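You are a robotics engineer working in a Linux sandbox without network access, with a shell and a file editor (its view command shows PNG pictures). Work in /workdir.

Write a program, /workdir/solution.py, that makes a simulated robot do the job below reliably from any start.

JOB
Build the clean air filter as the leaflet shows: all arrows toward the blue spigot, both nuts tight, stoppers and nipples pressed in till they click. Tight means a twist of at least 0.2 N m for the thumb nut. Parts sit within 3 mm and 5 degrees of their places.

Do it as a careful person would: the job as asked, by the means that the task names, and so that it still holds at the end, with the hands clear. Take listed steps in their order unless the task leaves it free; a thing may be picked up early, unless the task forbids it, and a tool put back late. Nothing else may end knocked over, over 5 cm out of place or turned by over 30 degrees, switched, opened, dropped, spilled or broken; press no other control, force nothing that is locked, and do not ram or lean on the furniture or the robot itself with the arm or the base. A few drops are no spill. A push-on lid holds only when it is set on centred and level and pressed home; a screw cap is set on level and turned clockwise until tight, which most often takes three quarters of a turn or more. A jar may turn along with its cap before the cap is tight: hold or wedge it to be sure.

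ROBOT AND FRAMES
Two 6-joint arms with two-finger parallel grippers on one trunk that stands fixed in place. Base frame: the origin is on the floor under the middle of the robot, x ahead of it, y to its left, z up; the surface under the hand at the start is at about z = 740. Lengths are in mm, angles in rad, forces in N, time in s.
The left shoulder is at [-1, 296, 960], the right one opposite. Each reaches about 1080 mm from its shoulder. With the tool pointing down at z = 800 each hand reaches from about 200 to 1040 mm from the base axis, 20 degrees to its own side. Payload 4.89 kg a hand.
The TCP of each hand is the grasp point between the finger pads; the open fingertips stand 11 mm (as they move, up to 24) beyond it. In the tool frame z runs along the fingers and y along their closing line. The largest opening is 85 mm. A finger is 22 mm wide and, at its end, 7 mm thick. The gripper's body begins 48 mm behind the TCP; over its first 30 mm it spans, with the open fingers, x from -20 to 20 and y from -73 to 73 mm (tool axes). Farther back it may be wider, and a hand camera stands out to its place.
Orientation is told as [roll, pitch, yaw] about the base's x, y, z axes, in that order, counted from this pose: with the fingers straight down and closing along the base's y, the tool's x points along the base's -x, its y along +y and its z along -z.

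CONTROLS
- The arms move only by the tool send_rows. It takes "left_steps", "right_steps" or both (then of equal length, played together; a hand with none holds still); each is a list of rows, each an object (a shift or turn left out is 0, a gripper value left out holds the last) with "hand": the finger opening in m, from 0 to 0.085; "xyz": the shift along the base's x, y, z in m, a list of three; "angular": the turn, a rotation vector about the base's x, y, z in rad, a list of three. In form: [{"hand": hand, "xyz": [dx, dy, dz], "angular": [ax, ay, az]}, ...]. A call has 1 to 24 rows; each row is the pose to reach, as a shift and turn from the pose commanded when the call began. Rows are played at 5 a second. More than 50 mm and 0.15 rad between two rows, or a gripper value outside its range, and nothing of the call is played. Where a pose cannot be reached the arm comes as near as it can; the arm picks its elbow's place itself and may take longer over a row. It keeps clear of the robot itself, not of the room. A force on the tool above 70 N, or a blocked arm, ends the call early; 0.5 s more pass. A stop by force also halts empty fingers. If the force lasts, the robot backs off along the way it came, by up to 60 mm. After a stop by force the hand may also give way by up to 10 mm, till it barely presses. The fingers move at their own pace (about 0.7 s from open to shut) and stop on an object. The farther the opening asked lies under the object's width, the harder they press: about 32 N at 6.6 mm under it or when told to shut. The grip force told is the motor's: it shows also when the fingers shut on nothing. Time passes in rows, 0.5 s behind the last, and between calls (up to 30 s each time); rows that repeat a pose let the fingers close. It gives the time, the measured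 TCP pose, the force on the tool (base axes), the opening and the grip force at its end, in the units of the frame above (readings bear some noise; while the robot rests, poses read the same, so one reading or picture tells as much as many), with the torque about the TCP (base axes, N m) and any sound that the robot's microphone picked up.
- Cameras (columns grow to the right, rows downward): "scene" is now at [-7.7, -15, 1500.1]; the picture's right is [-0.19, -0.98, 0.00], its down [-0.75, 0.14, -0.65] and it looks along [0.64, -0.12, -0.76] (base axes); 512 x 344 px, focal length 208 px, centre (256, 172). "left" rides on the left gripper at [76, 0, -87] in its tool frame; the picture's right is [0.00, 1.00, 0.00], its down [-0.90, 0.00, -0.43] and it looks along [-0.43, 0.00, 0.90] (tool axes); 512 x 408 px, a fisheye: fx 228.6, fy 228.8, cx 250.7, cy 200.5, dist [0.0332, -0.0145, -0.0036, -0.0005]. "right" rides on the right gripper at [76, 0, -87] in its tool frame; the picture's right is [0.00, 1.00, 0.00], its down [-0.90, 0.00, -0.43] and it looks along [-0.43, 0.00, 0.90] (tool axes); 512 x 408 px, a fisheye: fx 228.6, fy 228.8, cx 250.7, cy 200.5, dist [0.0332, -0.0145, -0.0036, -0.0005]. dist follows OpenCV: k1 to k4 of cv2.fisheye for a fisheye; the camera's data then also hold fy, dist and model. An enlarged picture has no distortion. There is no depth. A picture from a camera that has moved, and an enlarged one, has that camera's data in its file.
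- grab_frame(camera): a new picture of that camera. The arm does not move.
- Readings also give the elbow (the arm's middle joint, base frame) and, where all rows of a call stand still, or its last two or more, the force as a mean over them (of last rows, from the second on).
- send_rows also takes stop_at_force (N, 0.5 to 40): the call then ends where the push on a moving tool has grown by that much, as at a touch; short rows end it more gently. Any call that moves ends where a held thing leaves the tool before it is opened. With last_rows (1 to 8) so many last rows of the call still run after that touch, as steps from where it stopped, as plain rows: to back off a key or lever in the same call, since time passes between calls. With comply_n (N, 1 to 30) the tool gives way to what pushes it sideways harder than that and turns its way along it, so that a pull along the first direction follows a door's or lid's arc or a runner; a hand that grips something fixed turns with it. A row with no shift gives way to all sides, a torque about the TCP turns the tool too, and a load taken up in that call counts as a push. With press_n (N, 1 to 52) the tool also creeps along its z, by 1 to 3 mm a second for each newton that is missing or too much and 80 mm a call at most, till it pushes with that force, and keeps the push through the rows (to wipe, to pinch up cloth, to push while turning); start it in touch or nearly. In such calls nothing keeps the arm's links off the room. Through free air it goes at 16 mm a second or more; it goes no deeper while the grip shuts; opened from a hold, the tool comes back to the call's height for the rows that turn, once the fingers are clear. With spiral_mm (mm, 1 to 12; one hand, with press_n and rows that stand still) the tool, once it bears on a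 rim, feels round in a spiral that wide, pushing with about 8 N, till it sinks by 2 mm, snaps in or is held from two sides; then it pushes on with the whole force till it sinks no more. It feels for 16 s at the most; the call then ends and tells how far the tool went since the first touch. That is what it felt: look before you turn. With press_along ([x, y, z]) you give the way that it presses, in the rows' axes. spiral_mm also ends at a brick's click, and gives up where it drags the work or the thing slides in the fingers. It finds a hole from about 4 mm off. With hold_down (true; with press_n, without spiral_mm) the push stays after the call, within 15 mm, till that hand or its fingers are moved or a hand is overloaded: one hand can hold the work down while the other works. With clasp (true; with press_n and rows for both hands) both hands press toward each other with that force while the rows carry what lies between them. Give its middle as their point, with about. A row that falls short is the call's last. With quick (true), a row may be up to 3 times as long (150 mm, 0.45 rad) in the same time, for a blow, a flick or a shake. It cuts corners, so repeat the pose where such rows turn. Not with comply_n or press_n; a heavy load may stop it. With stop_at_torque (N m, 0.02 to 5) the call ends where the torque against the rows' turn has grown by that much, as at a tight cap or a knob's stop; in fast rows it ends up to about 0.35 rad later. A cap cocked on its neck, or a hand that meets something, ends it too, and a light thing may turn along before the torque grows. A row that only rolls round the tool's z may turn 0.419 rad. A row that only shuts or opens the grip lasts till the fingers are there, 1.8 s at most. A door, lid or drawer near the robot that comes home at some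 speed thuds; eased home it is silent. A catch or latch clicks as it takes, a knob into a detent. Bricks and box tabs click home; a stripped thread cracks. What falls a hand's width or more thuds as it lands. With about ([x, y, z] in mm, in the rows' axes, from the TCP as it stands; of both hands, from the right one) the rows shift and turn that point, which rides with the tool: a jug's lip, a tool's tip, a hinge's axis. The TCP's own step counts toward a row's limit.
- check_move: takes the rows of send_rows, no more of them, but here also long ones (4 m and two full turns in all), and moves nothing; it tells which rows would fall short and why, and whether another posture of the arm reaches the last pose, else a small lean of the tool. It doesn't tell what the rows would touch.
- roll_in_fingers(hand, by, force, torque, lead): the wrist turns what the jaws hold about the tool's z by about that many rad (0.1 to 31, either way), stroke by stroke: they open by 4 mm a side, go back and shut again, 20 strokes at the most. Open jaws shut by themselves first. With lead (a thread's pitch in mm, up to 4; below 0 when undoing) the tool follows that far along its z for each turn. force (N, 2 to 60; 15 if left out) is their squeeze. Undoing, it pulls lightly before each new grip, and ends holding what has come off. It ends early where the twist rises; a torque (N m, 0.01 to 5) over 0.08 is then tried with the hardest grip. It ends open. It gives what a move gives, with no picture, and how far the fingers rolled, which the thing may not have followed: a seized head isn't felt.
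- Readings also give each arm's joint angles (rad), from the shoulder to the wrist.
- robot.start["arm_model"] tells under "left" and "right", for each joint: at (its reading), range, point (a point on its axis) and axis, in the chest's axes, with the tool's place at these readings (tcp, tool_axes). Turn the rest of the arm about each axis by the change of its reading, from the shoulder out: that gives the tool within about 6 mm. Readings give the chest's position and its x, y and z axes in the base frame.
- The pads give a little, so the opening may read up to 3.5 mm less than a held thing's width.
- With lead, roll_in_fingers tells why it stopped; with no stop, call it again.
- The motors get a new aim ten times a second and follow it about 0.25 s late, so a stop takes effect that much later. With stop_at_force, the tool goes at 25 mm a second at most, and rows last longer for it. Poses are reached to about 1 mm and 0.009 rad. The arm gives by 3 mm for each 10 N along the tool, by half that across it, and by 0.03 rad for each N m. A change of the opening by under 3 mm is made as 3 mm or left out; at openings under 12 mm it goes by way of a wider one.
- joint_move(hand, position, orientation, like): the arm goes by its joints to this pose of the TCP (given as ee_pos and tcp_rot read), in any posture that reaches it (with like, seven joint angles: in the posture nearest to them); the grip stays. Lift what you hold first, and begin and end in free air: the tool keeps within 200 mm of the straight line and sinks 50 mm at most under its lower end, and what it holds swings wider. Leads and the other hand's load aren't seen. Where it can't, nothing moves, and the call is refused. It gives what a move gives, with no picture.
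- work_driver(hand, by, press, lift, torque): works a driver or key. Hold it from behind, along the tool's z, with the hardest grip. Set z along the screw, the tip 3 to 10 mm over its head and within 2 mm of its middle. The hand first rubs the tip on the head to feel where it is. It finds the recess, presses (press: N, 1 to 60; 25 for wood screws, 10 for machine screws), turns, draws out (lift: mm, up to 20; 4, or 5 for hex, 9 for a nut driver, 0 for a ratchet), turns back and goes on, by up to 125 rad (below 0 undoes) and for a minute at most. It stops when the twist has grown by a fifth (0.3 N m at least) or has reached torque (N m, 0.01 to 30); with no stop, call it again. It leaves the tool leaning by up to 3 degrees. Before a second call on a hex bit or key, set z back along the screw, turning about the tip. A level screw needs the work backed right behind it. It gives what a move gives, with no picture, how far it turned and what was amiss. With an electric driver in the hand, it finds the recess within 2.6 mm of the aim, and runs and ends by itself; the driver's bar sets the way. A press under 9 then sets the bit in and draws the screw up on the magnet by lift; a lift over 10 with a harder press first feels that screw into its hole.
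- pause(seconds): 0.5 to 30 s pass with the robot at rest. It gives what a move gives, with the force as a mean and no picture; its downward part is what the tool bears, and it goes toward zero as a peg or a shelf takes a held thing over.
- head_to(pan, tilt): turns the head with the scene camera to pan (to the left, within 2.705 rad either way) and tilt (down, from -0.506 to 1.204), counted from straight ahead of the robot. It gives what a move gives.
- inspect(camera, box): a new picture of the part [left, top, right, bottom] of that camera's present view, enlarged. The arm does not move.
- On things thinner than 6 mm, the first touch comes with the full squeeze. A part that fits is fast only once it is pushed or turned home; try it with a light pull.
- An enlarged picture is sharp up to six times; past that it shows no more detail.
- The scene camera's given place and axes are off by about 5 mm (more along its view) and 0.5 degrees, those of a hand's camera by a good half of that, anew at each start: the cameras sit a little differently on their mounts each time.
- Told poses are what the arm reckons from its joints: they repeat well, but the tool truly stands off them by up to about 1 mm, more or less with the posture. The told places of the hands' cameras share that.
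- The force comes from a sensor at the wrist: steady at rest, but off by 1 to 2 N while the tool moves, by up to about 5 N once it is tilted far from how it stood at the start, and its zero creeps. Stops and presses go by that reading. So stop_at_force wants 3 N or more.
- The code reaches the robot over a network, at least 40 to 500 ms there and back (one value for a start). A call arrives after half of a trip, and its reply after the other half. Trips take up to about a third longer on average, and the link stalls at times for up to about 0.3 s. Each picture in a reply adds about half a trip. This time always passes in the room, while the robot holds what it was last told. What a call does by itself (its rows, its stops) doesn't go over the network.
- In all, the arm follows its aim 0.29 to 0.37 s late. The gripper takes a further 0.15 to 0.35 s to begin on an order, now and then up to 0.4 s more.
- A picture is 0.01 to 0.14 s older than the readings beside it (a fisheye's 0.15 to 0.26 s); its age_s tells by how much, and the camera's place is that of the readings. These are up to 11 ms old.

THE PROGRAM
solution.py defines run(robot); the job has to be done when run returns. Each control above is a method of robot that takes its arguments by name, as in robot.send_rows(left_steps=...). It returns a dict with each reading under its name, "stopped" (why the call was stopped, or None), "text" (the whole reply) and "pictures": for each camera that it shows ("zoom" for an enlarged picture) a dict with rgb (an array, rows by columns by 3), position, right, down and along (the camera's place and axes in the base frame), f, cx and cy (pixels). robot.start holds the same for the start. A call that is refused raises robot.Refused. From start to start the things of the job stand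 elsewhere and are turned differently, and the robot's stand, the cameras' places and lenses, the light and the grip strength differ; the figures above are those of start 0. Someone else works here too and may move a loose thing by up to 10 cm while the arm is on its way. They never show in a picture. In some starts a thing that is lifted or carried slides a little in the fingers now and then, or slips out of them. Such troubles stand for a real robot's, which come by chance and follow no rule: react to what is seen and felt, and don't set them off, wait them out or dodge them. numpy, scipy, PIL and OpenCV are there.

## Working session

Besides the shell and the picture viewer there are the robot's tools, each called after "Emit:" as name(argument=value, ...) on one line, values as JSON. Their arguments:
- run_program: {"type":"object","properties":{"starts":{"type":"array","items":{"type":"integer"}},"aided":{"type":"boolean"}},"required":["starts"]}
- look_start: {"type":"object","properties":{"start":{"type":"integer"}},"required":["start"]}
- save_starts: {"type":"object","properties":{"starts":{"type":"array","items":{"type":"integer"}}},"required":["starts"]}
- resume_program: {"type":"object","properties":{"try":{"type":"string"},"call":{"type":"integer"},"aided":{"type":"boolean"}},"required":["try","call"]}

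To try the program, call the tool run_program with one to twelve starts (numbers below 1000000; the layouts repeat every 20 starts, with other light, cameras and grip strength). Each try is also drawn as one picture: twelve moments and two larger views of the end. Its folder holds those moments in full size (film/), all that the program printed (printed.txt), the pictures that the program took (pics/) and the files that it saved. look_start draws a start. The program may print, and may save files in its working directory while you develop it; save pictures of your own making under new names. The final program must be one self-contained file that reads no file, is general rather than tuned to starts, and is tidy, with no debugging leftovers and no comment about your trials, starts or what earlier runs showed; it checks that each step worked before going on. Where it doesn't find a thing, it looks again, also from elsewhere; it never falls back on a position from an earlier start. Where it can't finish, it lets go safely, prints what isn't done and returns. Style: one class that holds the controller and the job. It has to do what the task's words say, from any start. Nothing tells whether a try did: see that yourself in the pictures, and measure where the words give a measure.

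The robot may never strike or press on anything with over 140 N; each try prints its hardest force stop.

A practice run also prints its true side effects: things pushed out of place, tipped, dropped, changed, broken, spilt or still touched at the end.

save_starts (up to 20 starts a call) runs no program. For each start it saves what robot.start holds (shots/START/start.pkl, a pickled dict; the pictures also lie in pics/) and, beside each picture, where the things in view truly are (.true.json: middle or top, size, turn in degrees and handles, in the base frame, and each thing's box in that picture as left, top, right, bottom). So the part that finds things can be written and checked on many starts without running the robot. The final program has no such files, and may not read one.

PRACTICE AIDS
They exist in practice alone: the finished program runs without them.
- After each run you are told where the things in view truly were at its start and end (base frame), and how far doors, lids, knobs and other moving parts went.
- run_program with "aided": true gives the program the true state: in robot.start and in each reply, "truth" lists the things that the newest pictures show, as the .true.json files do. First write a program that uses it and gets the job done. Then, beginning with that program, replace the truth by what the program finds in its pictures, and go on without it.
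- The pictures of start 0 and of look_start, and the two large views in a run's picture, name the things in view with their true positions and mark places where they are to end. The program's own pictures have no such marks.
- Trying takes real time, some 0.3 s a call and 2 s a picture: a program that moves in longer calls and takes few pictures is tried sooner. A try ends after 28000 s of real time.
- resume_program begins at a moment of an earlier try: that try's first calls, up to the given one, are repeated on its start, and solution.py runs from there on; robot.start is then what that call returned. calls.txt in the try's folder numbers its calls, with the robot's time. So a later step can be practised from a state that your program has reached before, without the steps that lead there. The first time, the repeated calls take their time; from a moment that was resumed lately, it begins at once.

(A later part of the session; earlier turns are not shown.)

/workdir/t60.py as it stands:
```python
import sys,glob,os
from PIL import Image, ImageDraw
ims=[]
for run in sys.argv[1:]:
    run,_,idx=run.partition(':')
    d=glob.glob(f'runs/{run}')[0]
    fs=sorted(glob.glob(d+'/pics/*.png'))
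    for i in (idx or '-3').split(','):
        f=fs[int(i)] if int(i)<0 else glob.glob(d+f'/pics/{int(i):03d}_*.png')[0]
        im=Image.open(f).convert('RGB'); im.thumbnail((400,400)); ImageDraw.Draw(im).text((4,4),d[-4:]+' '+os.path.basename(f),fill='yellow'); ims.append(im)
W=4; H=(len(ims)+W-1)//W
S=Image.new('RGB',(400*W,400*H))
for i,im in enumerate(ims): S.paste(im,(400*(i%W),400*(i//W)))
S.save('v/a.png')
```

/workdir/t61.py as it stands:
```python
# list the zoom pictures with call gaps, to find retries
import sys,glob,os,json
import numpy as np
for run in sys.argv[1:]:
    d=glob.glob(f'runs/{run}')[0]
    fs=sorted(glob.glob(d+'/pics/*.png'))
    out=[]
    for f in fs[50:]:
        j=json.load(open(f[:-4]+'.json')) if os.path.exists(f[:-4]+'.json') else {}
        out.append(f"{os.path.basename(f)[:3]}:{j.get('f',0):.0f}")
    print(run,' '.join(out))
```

View /workdir/v/a.png

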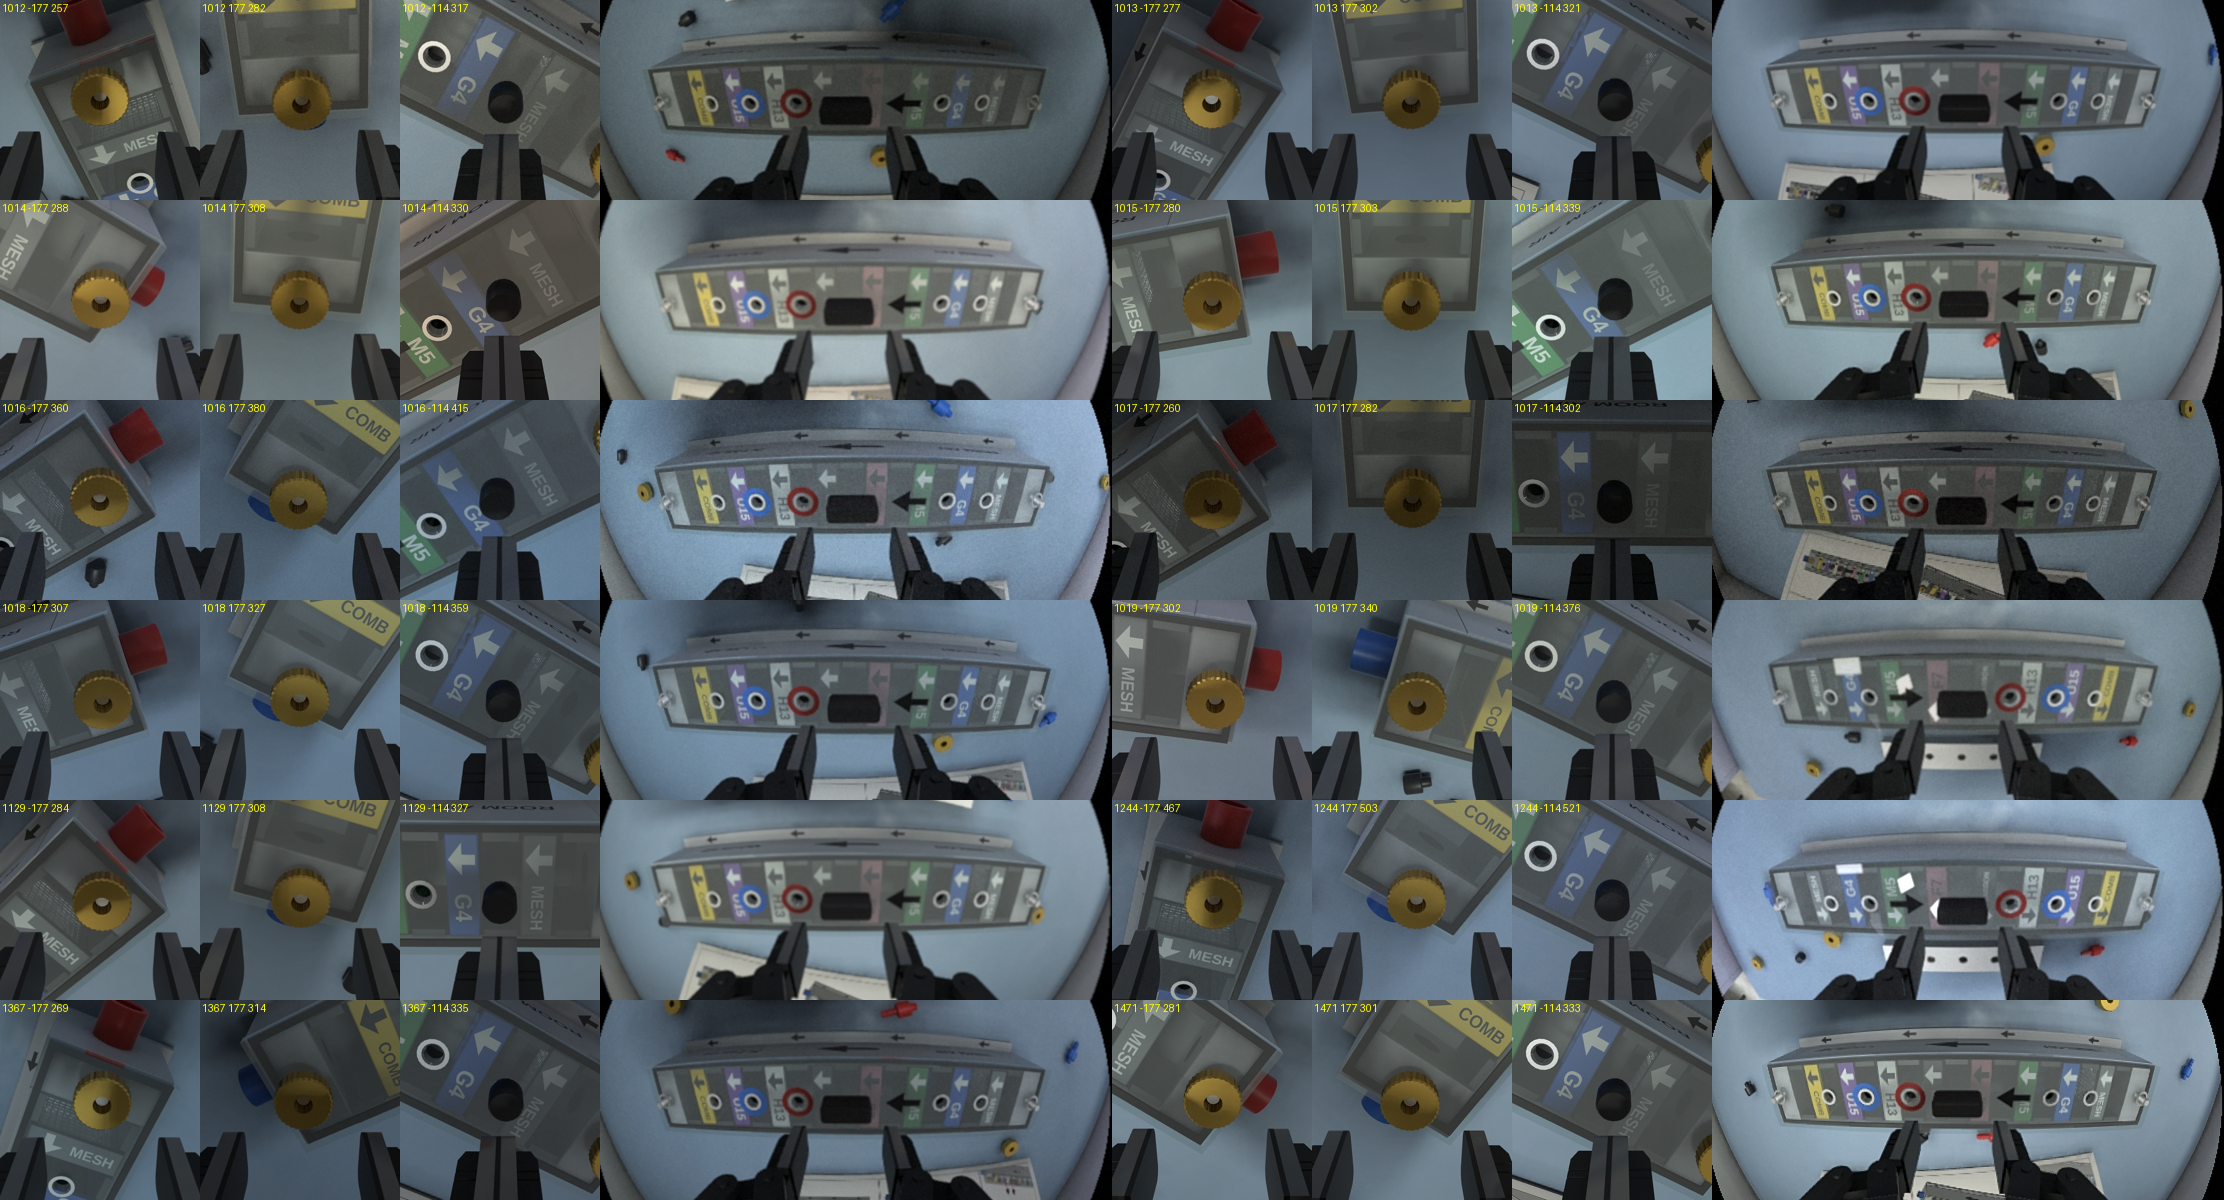

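Emit:
run_program(starts=[20480,31761,4702,58123,6645,77706,8128,91230,102952,11333,124574,13595])

```text
start 20480: the program ran to its end; ended at 1271 s after 380 calls; force stops 0; side effects: none; picture: runs/023_start20480/film.png
truly, at the start (base frame, mm): filter housing middle [715.0, -126.0, 783.0], turned -90.0 degrees; mesh guard middle [809.0, -261.0, 770.0], turned -28.0 degrees; coarse cartridge middle [790.0, 159.0, 770.0], turned 138.0 degrees; medium cartridge middle [588.0, -523.0, 770.0], turned 95.0 degrees; fine cartridge middle [784.0, 252.0, 770.0], turned -85.0 degrees; carbon cartridge middle [615.0, -404.0, 770.0], turned -173.0 degrees; absolute cartridge middle [513.0, 101.0, 770.0], turned -88.0 degrees; safety cartridge middle [674.0, -450.0, 770.0], turned 40.0 degrees; flow straightener middle [629.0, 106.0, 770.0], turned -12.0 degrees; housing cover middle [514.0, -121.0, 755.0], turned -92.0 degrees; blanking stopper middle [487.0, -370.0, 748.0], turned -51.0 degrees; blanking stopper middle [874.0, -410.0, 748.0], turned -24.0 degrees; pressure nipple middle [547.0, -402.0, 748.0], turned 82.0 degrees; pressure nipple middle [610.0, 245.0, 748.0], turned 55.0 degrees; blanking stopper middle [504.0, -434.0, 748.0], turned -75.0 degrees; thumb nut middle [434.0, -132.0, 747.0], turned -75.0 degrees
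truly, at the end (base frame, mm): filter housing middle [714.0, -126.0, 783.0], turned -90.0 degrees; mesh guard middle [714.0, 7.0, 778.0], turned -90.0 degrees; coarse cartridge middle [714.0, -30.0, 778.0], turned -90.0 degrees; medium cartridge middle [714.0, -68.0, 778.0], turned -90.0 degrees; fine cartridge middle [715.0, -106.0, 778.0], turned -90.0 degrees; carbon cartridge middle [714.0, -145.0, 778.0], turned -90.0 degrees; absolute cartridge middle [714.0, -182.0, 778.0], turned -90.0 degrees; safety cartridge middle [715.0, -220.0, 778.0], turned -90.0 degrees; flow straightener middle [714.0, -258.0, 778.0], turned -90.0 degrees; housing cover middle [715.0, -125.0, 824.0], turned -90.0 degrees; blanking stopper middle [715.0, -11.0, 820.0], turned 129.0 degrees; blanking stopper middle [715.0, -49.0, 820.0], turned -169.0 degrees; pressure nipple middle [715.0, -163.0, 828.0], turned -90.0 degrees; pressure nipple middle [715.0, -201.0, 828.0], turned -77.0 degrees; blanking stopper middle [715.0, -239.0, 820.0], turned 109.0 degrees; thumb nut middle [714.0, 51.0, 824.0], turned -5.0 degrees
The filter is built.

start 31761: the program ran to its end; ended at 1191 s after 401 calls; force stops 0; side effects: none; picture: runs/023_start31761/film.png
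truly, at the start (base frame, mm): filter housing middle [700.0, -80.0, 783.0], turned -90.0 degrees; mesh guard middle [631.0, -330.0, 770.0], turned -114.0 degrees; coarse cartridge middle [461.0, 252.0, 770.0], turned -173.0 degrees; medium cartridge middle [716.0, -344.0, 770.0], turned -152.0 degrees; fine cartridge middle [784.0, 69.0, 770.0], turned 25.0 degrees; carbon cartridge middle [747.0, -445.0, 770.0], turned -143.0 degrees; absolute cartridge middle [597.0, 153.0, 770.0], turned -119.0 degrees; safety cartridge middle [573.0, -517.0, 770.0], turned 85.0 degrees; flow straightener middle [805.0, 224.0, 770.0], turned 66.0 degrees; housing cover middle [505.0, -96.0, 755.0], turned -91.0 degrees; blanking stopper middle [583.0, -404.0, 748.0], turned 154.0 degrees; blanking stopper middle [632.0, 51.0, 748.0], turned 20.0 degrees; pressure nipple middle [741.0, 199.0, 748.0], turned -123.0 degrees; pressure nipple middle [790.0, -57.0, 748.0], turned 77.0 degrees; blanking stopper middle [429.0, -137.0, 748.0], turned -85.0 degrees; thumb nut middle [878.0, 183.0, 747.0], turned -68.0 degrees
truly, at the end (base frame, mm): filter housing middle [699.0, -80.0, 783.0], turned -90.0 degrees; mesh guard middle [700.0, 53.0, 778.0], turned -90.0 degrees; coarse cartridge middle [700.0, 16.0, 778.0], turned -90.0 degrees; medium cartridge middle [699.0, -22.0, 778.0], turned -90.0 degrees; fine cartridge middle [699.0, -60.0, 778.0], turned -90.0 degrees; carbon cartridge middle [699.0, -98.0, 778.0], turned -90.0 degrees; absolute cartridge middle [699.0, -136.0, 778.0], turned -90.0 degrees; safety cartridge middle [699.0, -175.0, 778.0], turned -91.0 degrees; flow straightener middle [699.0, -213.0, 778.0], turned -90.0 degrees; housing cover middle [700.0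, -79.0, 824.0], turned -90.0 degrees; blanking stopper middle [699.0, -193.0, 820.0], turned 179.0 degrees; blanking stopper middle [700.0, 35.0, 820.0], turned 131.0 degrees; pressure nipple middle [699.0, -117.0, 828.0], turned -78.0 degrees; pressure nipple middle [699.0, -155.0, 828.0], turned -75.0 degrees; blanking stopper middle [700.0, -3.0, 820.0], turned -71.0 degrees; thumb nut middle [700.0, 97.0, 824.0], turned -3.0 degrees
mesh guard: stopped in row 3 (right hand): the held thing left the tool; the commanded pose is now the measured one
The filter is built.

start 4702: the program ran to its end; ended at 1062 s after 368 calls; force stops 0; side effects: none; picture: runs/023_start4702/film.png
truly, at the start (base frame, mm): filter housing middle [700.0, -130.0, 783.0], turned -90.0 degrees; mesh guard middle [578.0, -301.0, 770.0], turned 120.0 degrees; coarse cartridge middle [704.0, 171.0, 770.0], turned -32.0 degrees; medium cartridge middle [498.0, -551.0, 770.0], turned 64.0 degrees; fine cartridge middle [858.0, 191.0, 770.0], turned 133.0 degrees; carbon cartridge middle [565.0, -422.0, 770.0], turned -108.0 degrees; absolute cartridge middle [504.0, 208.0, 770.0], turned -120.0 degrees; safety cartridge middle [714.0, -535.0, 770.0], turned 119.0 degrees; flow straightener middle [801.0, 6.0, 770.0], turned 169.0 degrees; housing cover middle [448.0, -222.0, 755.0], turned -87.0 degrees; blanking stopper middle [523.0, -44.0, 748.0], turned 149.0 degrees; blanking stopper middle [653.0, 124.0, 748.0], turned 4.0 degrees; pressure nipple middle [509.0, 46.0, 748.0], turned -135.0 degrees; pressure nipple middle [611.0, 85.0, 748.0], turned -84.0 degrees; blanking stopper middle [797.0, -239.0, 748.0], turned -134.0 degrees; thumb nut middle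 [565.0, 126.0, 747.0], turned 65.0 degrees
truly, at the end (base frame, mm): filter housing middle [700.0, -130.0, 783.0], turned -90.0 degrees; mesh guard middle [700.0, 3.0, 778.0], turned -90.0 degrees; coarse cartridge middle [700.0, -35.0, 778.0], turned -90.0 degrees; medium cartridge middle [699.0, -73.0, 778.0], turned -90.0 degrees; fine cartridge middle [700.0, -111.0, 778.0], turned -90.0 degrees; carbon cartridge middle [699.0, -149.0, 778.0], turned -90.0 degrees; absolute cartridge middle [699.0, -187.0, 778.0], turned -90.0 degrees; safety cartridge middle [700.0, -225.0, 778.0], turned -90.0 degrees; flow straightener middle [699.0, -263.0, 778.0], turned -90.0 degrees; housing cover middle [700.0, -130.0, 824.0], turned -90.0 degrees; blanking stopper middle [700.0, -54.0, 820.0], turned -168.0 degrees; blanking stopper middle [700.0, -16.0, 820.0], turned 131.0 degrees; pressure nipple middle [700.0, -168.0, 828.0], turned -91.0 degrees; pressure nipple middle [700.0, -206.0, 828.0], turned -116.0 degrees; blanking stopper middle [699.0, -244.0, 820.0], turned -166.0 degrees; thumb nut middle [700.0, 47.0, 824.0], turned -52.0 degrees
The filter is built.

start 58123: the program ran to its end; ended at 1067 s after 386 calls; force stops 0; side effects: none; picture: runs/023_start58123/film.png
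truly, at the start (base frame, mm): filter housing middle [654.0, -76.0, 783.0], turned -90.0 degrees; mesh guard middle [555.0, -484.0, 770.0], turned 52.0 degrees; coarse cartridge middle [571.0, 341.0, 770.0], turned -109.0 degrees; medium cartridge middle [507.0, -316.0, 770.0], turned -142.0 degrees; fine cartridge middle [753.0, -64.0, 770.0], turned -165.0 degrees; carbon cartridge middle [394.0, -308.0, 770.0], turned -70.0 degrees; absolute cartridge middle [571.0, 197.0, 770.0], turned 178.0 degrees; safety cartridge middle [678.0, -411.0, 770.0], turned 167.0 degrees; flow straightener middle [689.0, 252.0, 770.0], turned -2.0 degrees; housing cover middle [420.0, -71.0, 755.0], turned -94.0 degrees; blanking stopper middle [753.0, 167.0, 748.0], turned 11.0 degrees; blanking stopper middle [530.0, -217.0, 748.0], turned 139.0 degrees; pressure nipple middle [545.0, 109.0, 748.0], turned 172.0 degrees; pressure nipple middle [736.0, 107.0, 748.0], turned -172.0 degrees; blanking stopper middle [799.0, -356.0, 748.0], turned -60.0 degrees; thumb nut middle [750.0, 348.0, 747.0], turned -55.0 degrees
truly, at the end (base frame, mm): filter housing middle [653.0, -76.0, 783.0], turned -91.0 degrees; mesh guard middle [655.0, 57.0, 778.0], turned -90.0 degrees; coarse cartridge middle [654.0, 19.0, 778.0], turned -90.0 degrees; medium cartridge middle [654.0, -19.0, 778.0], turned -91.0 degrees; fine cartridge middle [653.0, -57.0, 778.0], turned -90.0 degrees; carbon cartridge middle [653.0, -94.0, 778.0], turned -90.0 degrees; absolute cartridge middle [653.0, -133.0, 778.0], turned -90.0 degrees; safety cartridge middle [653.0, -170.0, 778.0], turned -91.0 degrees; flow straightener middle [652.0, -209.0, 778.0], turned -90.0 degrees; housing cover middle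 [653.0, -75.0, 824.0], turned -90.0 degrees; blanking stopper middle [654.0, 39.0, 820.0], turned 117.0 degrees; blanking stopper middle [653.0, 1.0, 820.0], turned -139.0 degrees; pressure nipple middle [653.0, -113.0, 828.0], turned -92.0 degrees; pressure nipple middle [652.0, -151.0, 828.0], turned -57.0 degrees; blanking stopper middle [652.0, -189.0, 820.0], turned -90.0 degrees; thumb nut middle [655.0, 101.0, 824.0], turned 159.0 degrees
The filter is built.

start 6645: the program ran to its end; ended at 1386 s after 518 calls; force stops 0; side effects: none; picture: runs/023_start6645/film.png
truly, at the start (base frame, mm): filter housing middle [707.0, -141.0, 783.0], turned -92.0 degrees; mesh guard middle [824.0, -525.0, 770.0], turned -164.0 degrees; coarse cartridge middle [611.0, 232.0, 770.0], turned -135.0 degrees; medium cartridge middle [683.0, -494.0, 770.0], turned 85.0 degrees; fine cartridge middle [526.0, 149.0, 770.0], turned 101.0 degrees; carbon cartridge middle [556.0, -351.0, 770.0], turned -101.0 degrees; absolute cartridge middle [586.0, 90.0, 770.0], turned 167.0 degrees; safety cartridge middle [591.0, -280.0, 770.0], turned 126.0 degrees; flow straightener middle [721.0, 300.0, 770.0], turned 133.0 degrees; housing cover middle [500.0, -130.0, 755.0], turned -90.0 degrees; blanking stopper middle [806.0, -315.0, 748.0], turned -52.0 degrees; blanking stopper middle [528.0, -408.0, 748.0], turned 112.0 degrees; pressure nipple middle [718.0, -410.0, 748.0], turned 64.0 degrees; pressure nipple middle [476.0, 107.0, 748.0], turned -42.0 degrees; blanking stopper middle [659.0, -392.0, 748.0], turned 174.0 degrees; thumb nut middle [429.0, 18.0, 747.0], turned -10.0 degrees
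truly, at the end (base frame, mm): filter housing middle [707.0, -141.0, 783.0], turned -92.0 degrees; coarse cartridge middle [711.0, -45.0, 778.0], turned -92.0 degrees; medium cartridge middle [710.0, -83.0, 778.0], turned -92.0 degrees; fine cartridge middle [708.0, -122.0, 778.0], turned -92.0 degrees; carbon cartridge middle [706.0, -159.0, 778.0], turned -92.0 degrees; absolute cartridge middle [704.0, -197.0, 778.0], turned -92.0 degrees; safety cartridge middle [703.0, -236.0, 778.0], turned -92.0 degrees; flow straightener middle [701.0, -273.0, 778.0], turned -92.0 degrees; housing cover middle [708.0, -140.0, 824.0], turned -92.0 degrees; blanking stopper middle [713.0, -26.0, 820.0], turned 109.0 degrees; blanking stopper middle [703.0, -254.0, 820.0], turned -63.0 degrees; pressure nipple middle [706.0, -178.0, 828.0], turned -78.0 degrees; pressure nipple middle [705.0, -216.0, 828.0], turned -70.0 degrees; blanking stopper middle [711.0, -64.0, 820.0], turned -107.0 degrees; thumb nut middle [714.0, 36.0, 824.0], turned -105.0 degrees; thumb nut middle [700.0, -317.0, 824.0], turned -39.0 degrees
mesh guard: it is not seen in its place
thumb nut: stopped in row 9 (right hand): the held thing left the tool; the commanded pose is now the measured one
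The filter is built.

start 77706: the program ran to its end; ended at 1131 s after 409 calls; force stops 0; side effects: none; picture: runs/023_start77706/film.png
truly, at the start (base frame, mm): filter housing middle [700.0, -80.0, 783.0], turned -90.0 degrees; mesh guard middle [617.0, -493.0, 770.0], turned 108.0 degrees; coarse cartridge middle [605.0, 251.0, 770.0], turned 36.0 degrees; medium cartridge middle [814.0, -370.0, 770.0], turned 99.0 degrees; fine cartridge middle [761.0, 239.0, 770.0], turned -26.0 degrees; carbon cartridge middle [500.0, -394.0, 770.0], turned 134.0 degrees; absolute cartridge middle [448.0, 108.0, 770.0], turned -172.0 degrees; safety cartridge middle [779.0, -151.0, 770.0], turned 11.0 degrees; flow straightener middle [786.0, -27.0, 770.0], turned 178.0 degrees; housing cover middle [513.0, -92.0, 755.0], turned -90.0 degrees; blanking stopper middle [517.0, -328.0, 748.0], turned -157.0 degrees; blanking stopper middle [566.0, -422.0, 748.0], turned -50.0 degrees; pressure nipple middle [695.0, 193.0, 748.0], turned -170.0 degrees; pressure nipple middle [799.0, 80.0, 748.0], turned 62.0 degrees; blanking stopper middle [604.0, -343.0, 748.0], turned -179.0 degrees; thumb nut middle [615.0, 152.0, 747.0], turned 72.0 degrees
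truly, at the end (base frame, mm): filter housing middle [699.0, -80.0, 783.0], turned -90.0 degrees; mesh guard middle [700.0, 53.0, 778.0], turned -90.0 degrees; coarse cartridge middle [699.0, 15.0, 778.0], turned -90.0 degrees; medium cartridge middle [700.0, -23.0, 778.0], turned -90.0 degrees; fine cartridge middle [699.0, -61.0, 778.0], turned -90.0 degrees; carbon cartridge middle [699.0, -99.0, 778.0], turned -90.0 degrees; absolute cartridge middle [699.0, -137.0, 778.0], turned -90.0 degrees; safety cartridge middle [699.0, -175.0, 778.0], turned -90.0 degrees; flow straightener middle [699.0, -213.0, 778.0], turned -90.0 degrees; housing cover middle [699.0, -80.0, 824.0], turned -90.0 degrees; blanking stopper middle [699.0, -4.0, 820.0], turned -150.0 degrees; blanking stopper middle [698.0, -194.0, 820.0], turned 111.0 degrees; pressure nipple middle [699.0, -118.0, 828.0], turned -91.0 degrees; pressure nipple middle [698.0, -156.0, 828.0], turned -73.0 degrees; blanking stopper middle [700.0, 34.0, 820.0], turned 49.0 degrees; thumb nut middle [700.0, 97.0, 824.0], turned 144.0 degrees
The filter is built.

start 8128: the program ran to its end; ended at 1147 s after 420 calls; force stops 0; side effects: none; picture: runs/023_start8128/film.png
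truly, at the start (base frame, mm): filter housing middle [738.0, -147.0, 783.0], turned -89.0 degrees; mesh guard middle [483.0, -224.0, 770.0], turned 158.0 degrees; coarse cartridge middle [516.0, 181.0, 770.0], turned -41.0 degrees; medium cartridge middle [640.0, -528.0, 770.0], turned 67.0 degrees; fine cartridge middle [796.0, 116.0, 770.0], turned -139.0 degrees; carbon cartridge middle [862.0, -464.0, 770.0], turned 57.0 degrees; absolute cartridge middle [589.0, 187.0, 770.0], turned -106.0 degrees; safety cartridge middle [737.0, -555.0, 770.0], turned 119.0 degrees; flow straightener middle [684.0, 154.0, 770.0], turned -78.0 degrees; housing cover middle [550.0, -130.0, 755.0], turned -90.0 degrees; blanking stopper middle [809.0, -395.0, 748.0], turned 50.0 degrees; blanking stopper middle [733.0, 113.0, 748.0], turned -68.0 degrees; pressure nipple middle [477.0, -88.0, 748.0], turned 133.0 degrees; pressure nipple middle [829.0, -32.0, 748.0], turned 92.0 degrees; blanking stopper middle [568.0, -356.0, 748.0], turned -33.0 degrees; thumb nut middle [707.0, 253.0, 747.0], turned -177.0 degrees
truly, at the end (base frame, mm): filter housing middle [739.0, -147.0, 783.0], turned -89.0 degrees; mesh guard middle [737.0, -14.0, 778.0], turned -89.0 degrees; coarse cartridge middle [737.0, -52.0, 778.0], turned -89.0 degrees; medium cartridge middle [738.0, -90.0, 778.0], turned -89.0 degrees; fine cartridge middle [738.0, -128.0, 778.0], turned -89.0 degrees; carbon cartridge middle [739.0, -166.0, 778.0], turned -89.0 degrees; absolute cartridge middle [739.0, -204.0, 778.0], turned -90.0 degrees; safety cartridge middle [739.0, -242.0, 778.0], turned -89.0 degrees; flow straightener middle [740.0, -280.0, 778.0], turned -89.0 degrees; housing cover middle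 [738.0, -147.0, 824.0], turned -90.0 degrees; blanking stopper middle [738.0, -71.0, 820.0], turned -102.0 degrees; blanking stopper middle [738.0, -33.0, 820.0], turned -68.0 degrees; pressure nipple middle [739.0, -185.0, 828.0], turned -89.0 degrees; pressure nipple middle [739.0, -223.0, 828.0], turned -99.0 degrees; blanking stopper middle [739.0, -261.0, 820.0], turned 109.0 degrees; thumb nut middle [741.0, -324.0, 824.0], turned -42.0 degrees
The filter is built.

start 91230: the program ran to its end; ended at 1234 s after 389 calls; force stops 0; side effects: none; picture: runs/023_start91230/film.png
truly, at the start (base frame, mm): filter housing middle [639.0, -86.0, 783.0], turned -92.0 degrees; mesh guard middle [441.0, -417.0, 770.0], turned 51.0 degrees; coarse cartridge middle [690.0, 208.0, 770.0], turned -124.0 degrees; medium cartridge middle [809.0, -345.0, 770.0], turned 107.0 degrees; fine cartridge middle [549.0, 183.0, 770.0], turned -65.0 degrees; carbon cartridge middle [768.0, -267.0, 770.0], turned 174.0 degrees; absolute cartridge middle [735.0, 5.0, 770.0], turned -117.0 degrees; safety cartridge middle [633.0, -473.0, 770.0], turned -175.0 degrees; flow straightener middle [454.0, 180.0, 770.0], turned 115.0 degrees; housing cover middle [430.0, -119.0, 755.0], turned 98.0 degrees; blanking stopper middle [476.0, 311.0, 748.0], turned 164.0 degrees; blanking stopper middle [533.0, -261.0, 748.0], turned -42.0 degrees; pressure nipple middle [428.0, 116.0, 748.0], turned 66.0 degrees; pressure nipple middle [733.0, 78.0, 748.0], turned -147.0 degrees; blanking stopper middle [630.0, -343.0, 748.0], turned -21.0 degrees; thumb nut middle [761.0, -151.0, 747.0], turned 78.0 degrees
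truly, at the end (base frame, mm): filter housing middle [639.0, -87.0, 783.0], turned -91.0 degrees; mesh guard middle [643.0, 46.0, 778.0], turned -92.0 degrees; coarse cartridge middle [642.0, 8.0, 778.0], turned -91.0 degrees; fine cartridge middle [640.0, -68.0, 778.0], turned -92.0 degrees; carbon cartridge middle [639.0, -106.0, 778.0], turned -91.0 degrees; absolute cartridge middle [638.0, -143.0, 778.0], turned -91.0 degrees; safety cartridge middle [637.0, -181.0, 778.0], turned -91.0 degrees; flow straightener middle [635.0, -220.0, 778.0], turned -91.0 degrees; housing cover middle [639.0, -87.0, 824.0], turned -91.0 degrees; blanking stopper middle [637.0, -201.0, 820.0], turned -51.0 degrees; blanking stopper middle [641.0, 27.0, 820.0], turned 128.0 degrees; pressure nipple middle [638.0, -125.0, 828.0], turned -92.0 degrees; pressure nipple middle [637.0, -163.0, 828.0], turned -125.0 degrees; blanking stopper middle [641.0, -11.0, 820.0], turned 107.0 degrees; thumb nut middle [643.0, 90.0, 824.0], turned 120.0 degrees; thumb nut middle [634.0, -263.0, 824.0], turned 152.0 degrees
The filter is built.

start 102952: the program ran to its end; ended at 1126 s after 403 calls; force stops 0; side effects: none; picture: runs/023_start102952/film.png
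truly, at the start (base frame, mm): filter housing middle [600.0, -180.0, 783.0], turned -90.0 degrees; mesh guard middle [618.0, -610.0, 770.0], turned -156.0 degrees; coarse cartridge middle [576.0, 249.0, 770.0], turned 3.0 degrees; medium cartridge middle [662.0, -513.0, 770.0], turned -170.0 degrees; fine cartridge middle [710.0, 37.0, 770.0], turned 65.0 degrees; carbon cartridge middle [549.0, -474.0, 770.0], turned -125.0 degrees; absolute cartridge middle [734.0, 104.0, 770.0], turned -14.0 degrees; safety cartridge middle [420.0, -531.0, 770.0], turned -64.0 degrees; flow straightener middle [446.0, 7.0, 770.0], turned -90.0 degrees; housing cover middle [402.0, -262.0, 755.0], turned 88.0 degrees; blanking stopper middle [331.0, -219.0, 748.0], turned -164.0 degrees; blanking stopper middle [530.0, -360.0, 748.0], turned -70.0 degrees; pressure nipple middle [726.0, -452.0, 748.0], turned 66.0 degrees; pressure nipple middle [532.0, -135.0, 748.0], turned 48.0 degrees; blanking stopper middle [471.0, -459.0, 748.0], turned -64.0 degrees; thumb nut middle [707.0, -138.0, 747.0], turned 175.0 degrees
truly, at the end (base frame, mm): filter housing middle [599.0, -180.0, 783.0], turned -90.0 degrees; mesh guard middle [599.0, -46.0, 778.0], turned -90.0 degrees; coarse cartridge middle [599.0, -85.0, 778.0], turned -90.0 degrees; medium cartridge middle [599.0, -123.0, 778.0], turned -90.0 degrees; fine cartridge middle [599.0, -161.0, 778.0], turned -90.0 degrees; carbon cartridge middle [599.0, -199.0, 778.0], turned -90.0 degrees; absolute cartridge middle [599.0, -236.0, 778.0], turned -90.0 degrees; safety cartridge middle [599.0, -275.0, 778.0], turned -90.0 degrees; flow straightener middle [599.0, -313.0, 778.0], turned -90.0 degrees; housing cover middle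 [600.0, -180.0, 824.0], turned -90.0 degrees; blanking stopper middle [600.0, -104.0, 820.0], turned -177.0 degrees; blanking stopper middle [600.0, -66.0, 820.0], turned 145.0 degrees; pressure nipple middle [600.0, -218.0, 828.0], turned -89.0 degrees; pressure nipple middle [600.0, -256.0, 828.0], turned -98.0 degrees; blanking stopper middle [600.0, -294.0, 820.0], turned 111.0 degrees; thumb nut middle [599.0, -3.0, 824.0], turned 74.0 degrees
mesh guard: it is not seen in its place
thumb nut: the fingers did not close on it
The filter is built.

start 11333: the program ran to its end; ended at 1115 s after 365 calls; force stops 0; side effects: none; picture: runs/023_start11333/film.png
truly, at the start (base frame, mm): filter housing middle [608.0, -176.0, 783.0], turned -88.0 degrees; mesh guard middle [623.0, -583.0, 770.0], turned -72.0 degrees; coarse cartridge middle [688.0, 84.0, 770.0], turned 51.0 degrees; medium cartridge middle [669.0, -471.0, 770.0], turned 31.0 degrees; fine cartridge middle [512.0, 129.0, 770.0], turned 82.0 degrees; carbon cartridge middle [361.0, -448.0, 770.0], turned 1.0 degrees; absolute cartridge middle [500.0, 15.0, 770.0], turned -49.0 degrees; safety cartridge middle [510.0, -545.0, 770.0], turned -128.0 degrees; flow straightener middle [580.0, 117.0, 770.0], turned -16.0 degrees; housing cover middle [394.0, -202.0, 755.0], turned -88.0 degrees; blanking stopper middle [458.0, -433.0, 748.0], turned -175.0 degrees; blanking stopper middle [434.0, 55.0, 748.0], turned 0.0 degrees; pressure nipple middle [367.0, 61.0, 748.0], turned -85.0 degrees; pressure nipple middle [538.0, 233.0, 748.0], turned 10.0 degrees; blanking stopper middle [488.0, -320.0, 748.0], turned 12.0 degrees; thumb nut middle [697.0, -69.0, 747.0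], turned 53.0 degrees
truly, at the end (base frame, mm): filter housing middle [608.0, -176.0, 783.0], turned -88.0 degrees; mesh guard middle [602.0, -42.0, 778.0], turned -87.0 degrees; coarse cartridge middle [604.0, -81.0, 778.0], turned -87.0 degrees; medium cartridge middle [605.0, -119.0, 778.0], turned -87.0 degrees; fine cartridge middle [607.0, -156.0, 778.0], turned -87.0 degrees; carbon cartridge middle [609.0, -194.0, 778.0], turned -87.0 degrees; absolute cartridge middle [610.0, -232.0, 778.0], turned -87.0 degrees; safety cartridge middle [612.0, -271.0, 778.0], turned -88.0 degrees; flow straightener middle [613.0, -309.0, 778.0], turned -88.0 degrees; housing cover middle [607.0, -176.0, 824.0], turned -88.0 degrees; blanking stopper middle [612.0, -289.0, 820.0], turned 172.0 degrees; blanking stopper middle [603.0, -62.0, 820.0], turned 131.0 degrees; pressure nipple middle [609.0, -213.0, 828.0], turned -108.0 degrees; pressure nipple middle [611.0, -251.0, 828.0], turned 93.0 degrees; blanking stopper middle [604.0, -100.0, 820.0], turned 85.0 degrees; thumb nut middle [600.0, 1.0, 824.0], turned 104.0 degrees
The filter is built.

start 124574: the program ran to its end; ended at 1076 s after 387 calls; force stops 0; side effects: none; picture: runs/023_start124574/film.png
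truly, at the start (base frame, mm): filter housing middle [700.0, -80.0, 783.0], turned -90.0 degrees; mesh guard middle [612.0, -315.0, 770.0], turned -46.0 degrees; coarse cartridge middle [556.0, 185.0, 770.0], turned 74.0 degrees; medium cartridge middle [797.0, -294.0, 770.0], turned -174.0 degrees; fine cartridge middle [513.0, 233.0, 770.0], turned -88.0 degrees; carbon cartridge middle [832.0, -529.0, 770.0], turned 31.0 degrees; absolute cartridge middle [606.0, 295.0, 770.0], turned 122.0 degrees; safety cartridge middle [669.0, -391.0, 770.0], turned -139.0 degrees; flow straightener middle [614.0, 230.0, 770.0], turned 92.0 degrees; housing cover middle [500.0, -80.0, 755.0], turned -90.0 degrees; blanking stopper middle [433.0, -225.0, 748.0], turned -24.0 degrees; blanking stopper middle [741.0, 191.0, 748.0], turned 148.0 degrees; pressure nipple middle [465.0, -376.0, 748.0], turned 90.0 degrees; pressure nipple middle [525.0, -315.0, 748.0], turned 18.0 degrees; blanking stopper middle [821.0, -140.0, 748.0], turned -117.0 degrees; thumb nut middle [572.0, 124.0, 747.0], turned 179.0 degrees
truly, at the end (base frame, mm): filter housing middle [700.0, -80.0, 783.0], turned -90.0 degrees; mesh guard middle [699.0, 53.0, 778.0], turned -90.0 degrees; coarse cartridge middle [699.0, 15.0, 778.0], turned -90.0 degrees; medium cartridge middle [699.0, -23.0, 778.0], turned -90.0 degrees; fine cartridge middle [700.0, -62.0, 778.0], turned -90.0 degrees; carbon cartridge middle [700.0, -100.0, 778.0], turned -90.0 degrees; absolute cartridge middle [700.0, -137.0, 778.0], turned -90.0 degrees; safety cartridge middle [700.0, -175.0, 778.0], turned -90.0 degrees; flow straightener middle [700.0, -214.0, 778.0], turned -90.0 degrees; housing cover middle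 [700.0, -80.0, 824.0], turned -90.0 degrees; blanking stopper middle [700.0, -194.0, 820.0], turned 49.0 degrees; blanking stopper middle [700.0, 34.0, 820.0], turned 55.0 degrees; pressure nipple middle [700.0, -118.0, 828.0], turned -89.0 degrees; pressure nipple middle [700.0, -156.0, 828.0], turned -107.0 degrees; blanking stopper middle [700.0, -4.0, 820.0], turned -113.0 degrees; thumb nut middle [699.0, 97.0, 824.0], turned -114.0 degrees
stopper: it is not seen in its place
The filter is built.

start 13595: the program ran to its end; ended at 1115 s after 412 calls; force stops 0; side effects: none; picture: runs/023_start13595/film.png
truly, at the start (base frame, mm): filter housing middle [750.0, -80.0, 783.0], turned -90.0 degrees; mesh guard middle [858.0, -232.0, 770.0], turned 177.0 degrees; coarse cartridge middle [752.0, 386.0, 770.0], turned 62.0 degrees; medium cartridge middle [608.0, -306.0, 770.0], turned -68.0 degrees; fine cartridge middle [788.0, 280.0, 770.0], turned -3.0 degrees; carbon cartridge middle [850.0, -138.0, 770.0], turned 66.0 degrees; absolute cartridge middle [629.0, 64.0, 770.0], turned -71.0 degrees; safety cartridge middle [843.0, -391.0, 770.0], turned -106.0 degrees; flow straightener middle [662.0, 184.0, 770.0], turned 0.0 degrees; housing cover middle [540.0, -62.0, 755.0], turned -90.0 degrees; blanking stopper middle [629.0, -254.0, 748.0], turned 103.0 degrees; blanking stopper middle [677.0, -221.0, 748.0], turned -105.0 degrees; pressure nipple middle [836.0, -41.0, 748.0], turned 137.0 degrees; pressure nipple middle [521.0, 187.0, 748.0], turned 161.0 degrees; blanking stopper middle [853.0, 22.0, 748.0], turned -159.0 degrees; thumb nut middle [563.0, 266.0, 747.0], turned -43.0 degrees
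truly, at the end (base frame, mm): filter housing middle [750.0, -79.0, 783.0], turned -91.0 degrees; mesh guard middle [751.0, 54.0, 778.0], turned -91.0 degrees; coarse cartridge middle [751.0, 16.0, 778.0], turned -90.0 degrees; medium cartridge middle [750.0, -22.0, 778.0], turned -91.0 degrees; fine cartridge middle [750.0, -60.0, 778.0], turned -91.0 degrees; carbon cartridge middle [750.0, -98.0, 778.0], turned -91.0 degrees; absolute cartridge middle [749.0, -136.0, 778.0], turned -90.0 degrees; safety cartridge middle [749.0, -174.0, 778.0], turned -91.0 degrees; flow straightener middle [748.0, -212.0, 778.0], turned -91.0 degrees; housing cover middle [750.0, -78.0, 824.0], turned -90.0 degrees; blanking stopper middle [751.0, -2.0, 820.0], turned -147.0 degrees; blanking stopper middle [749.0, -192.0, 820.0], turned 119.0 degrees; pressure nipple middle [750.0, -116.0, 828.0], turned -98.0 degrees; pressure nipple middle [749.0, -154.0, 828.0], turned -92.0 degrees; blanking stopper middle [751.0, 36.0, 820.0], turned 103.0 degrees; thumb nut middle [751.0, 98.0, 824.0], turned 5.0 degrees
The filter is built.
```

```bash
cd /workdir && python t62.py '023_*' && python t61.py 023_start124574
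```

```text
023_start124574 192:978 200:229 201:783 209:1017 212:987 220:229 221:781 230:1002 232:229 238:229 239:229 246:229 248:1071 256:471 257:780 269:960 271:1071 279:470 280:781 293:942 298:931 305:482 306:789 313:952 320:1092 326:764 334:858 342:488 343:783 349:489 350:784 358:952 362:442 363:919 365:952 370:862 376:490 377:784 384:950 391:874 398:504 399:814 408:1051 413:1146 422:404 423:811 431:1051
```

View /workdir/v/a.png

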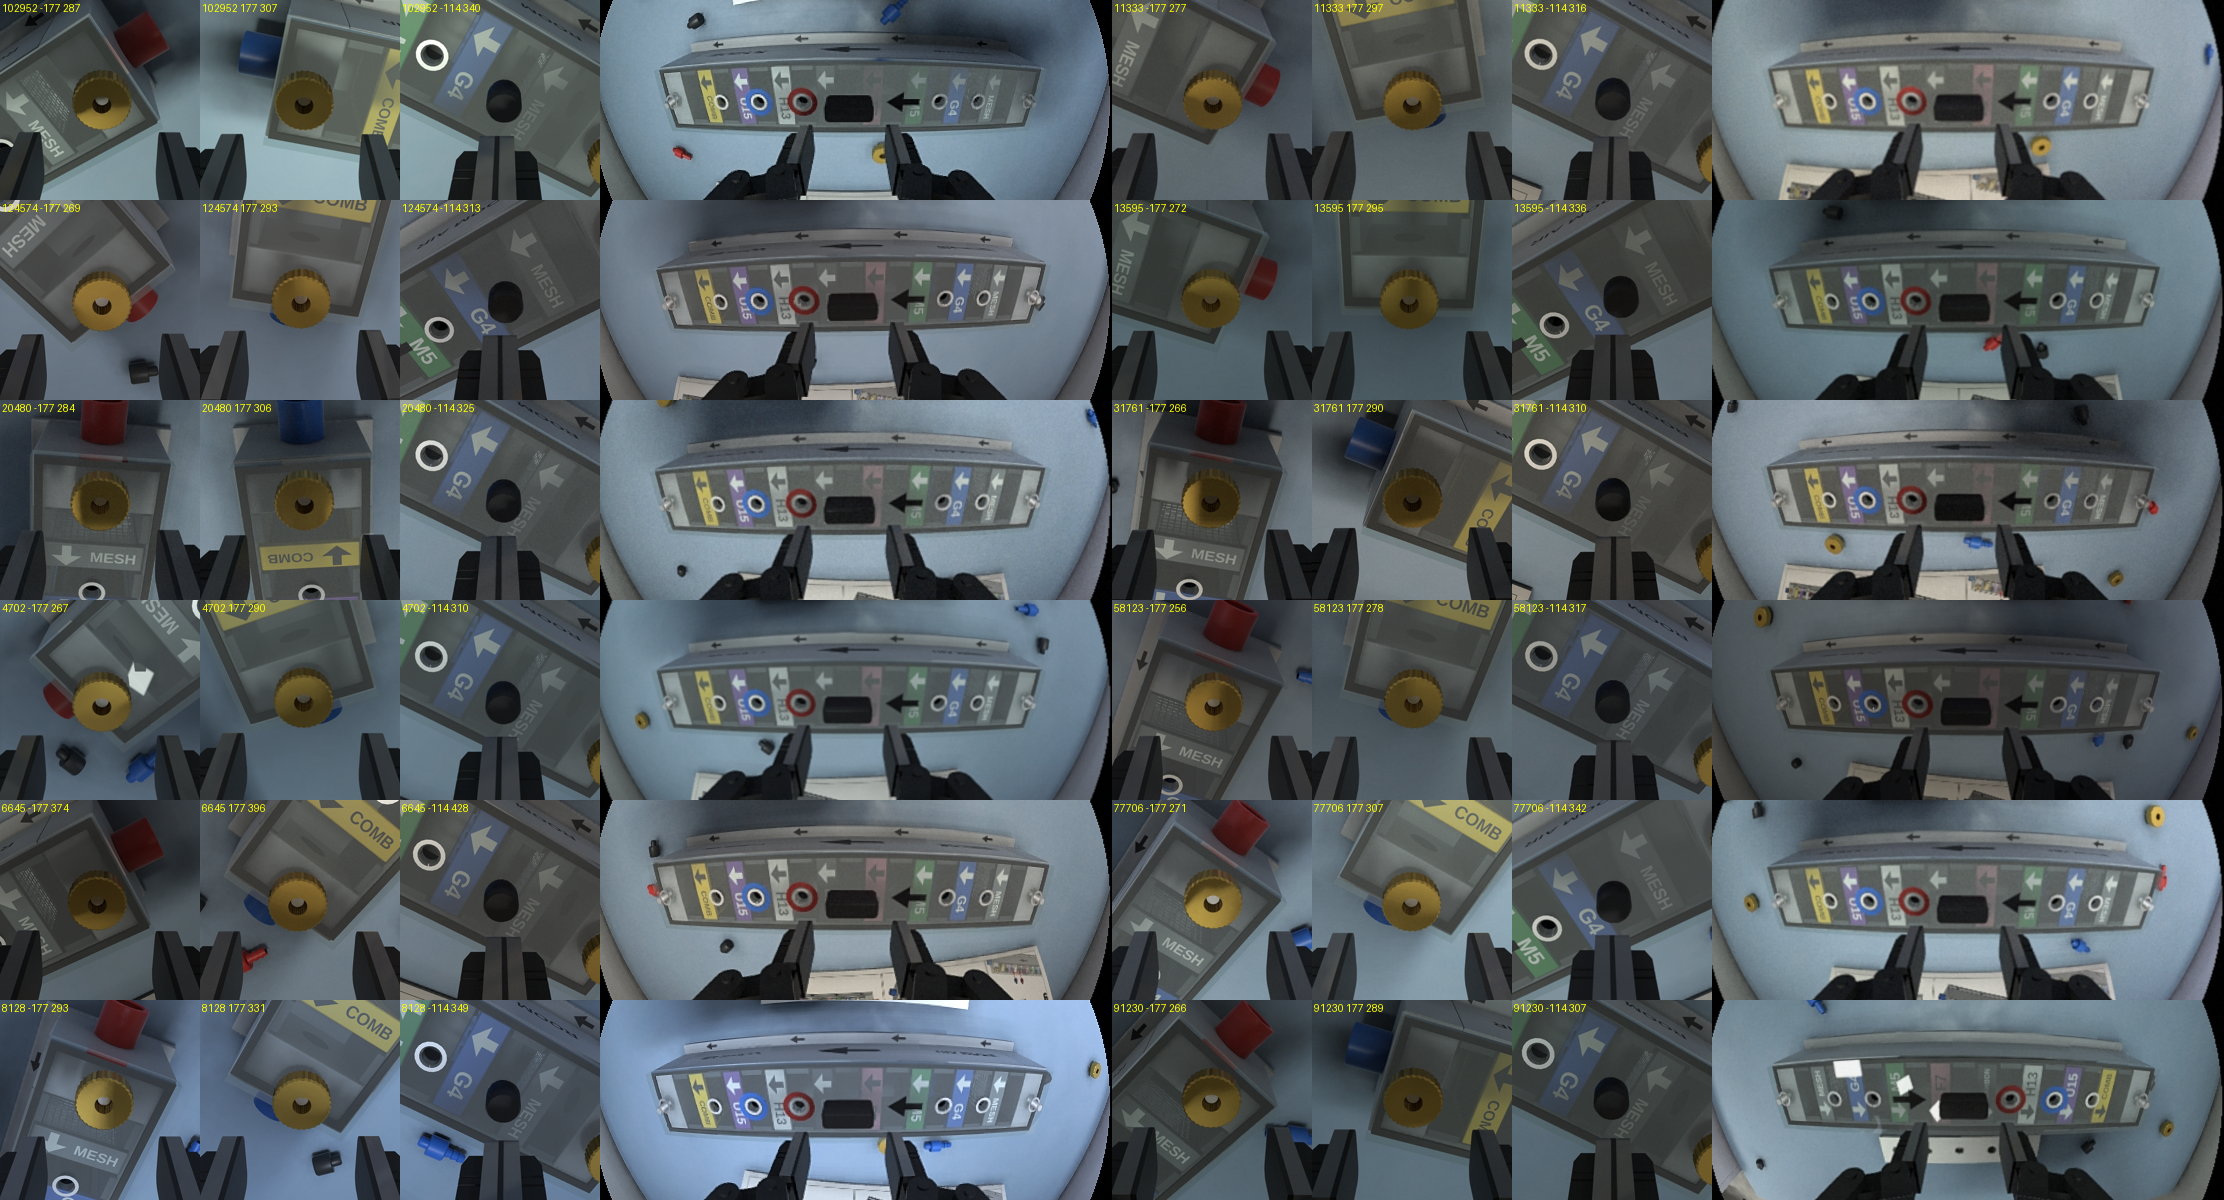

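```bash
cd /workdir && python t60.py 023_start124574:342,343,349,350,358,362,363,365
```

```text
(no output)
```

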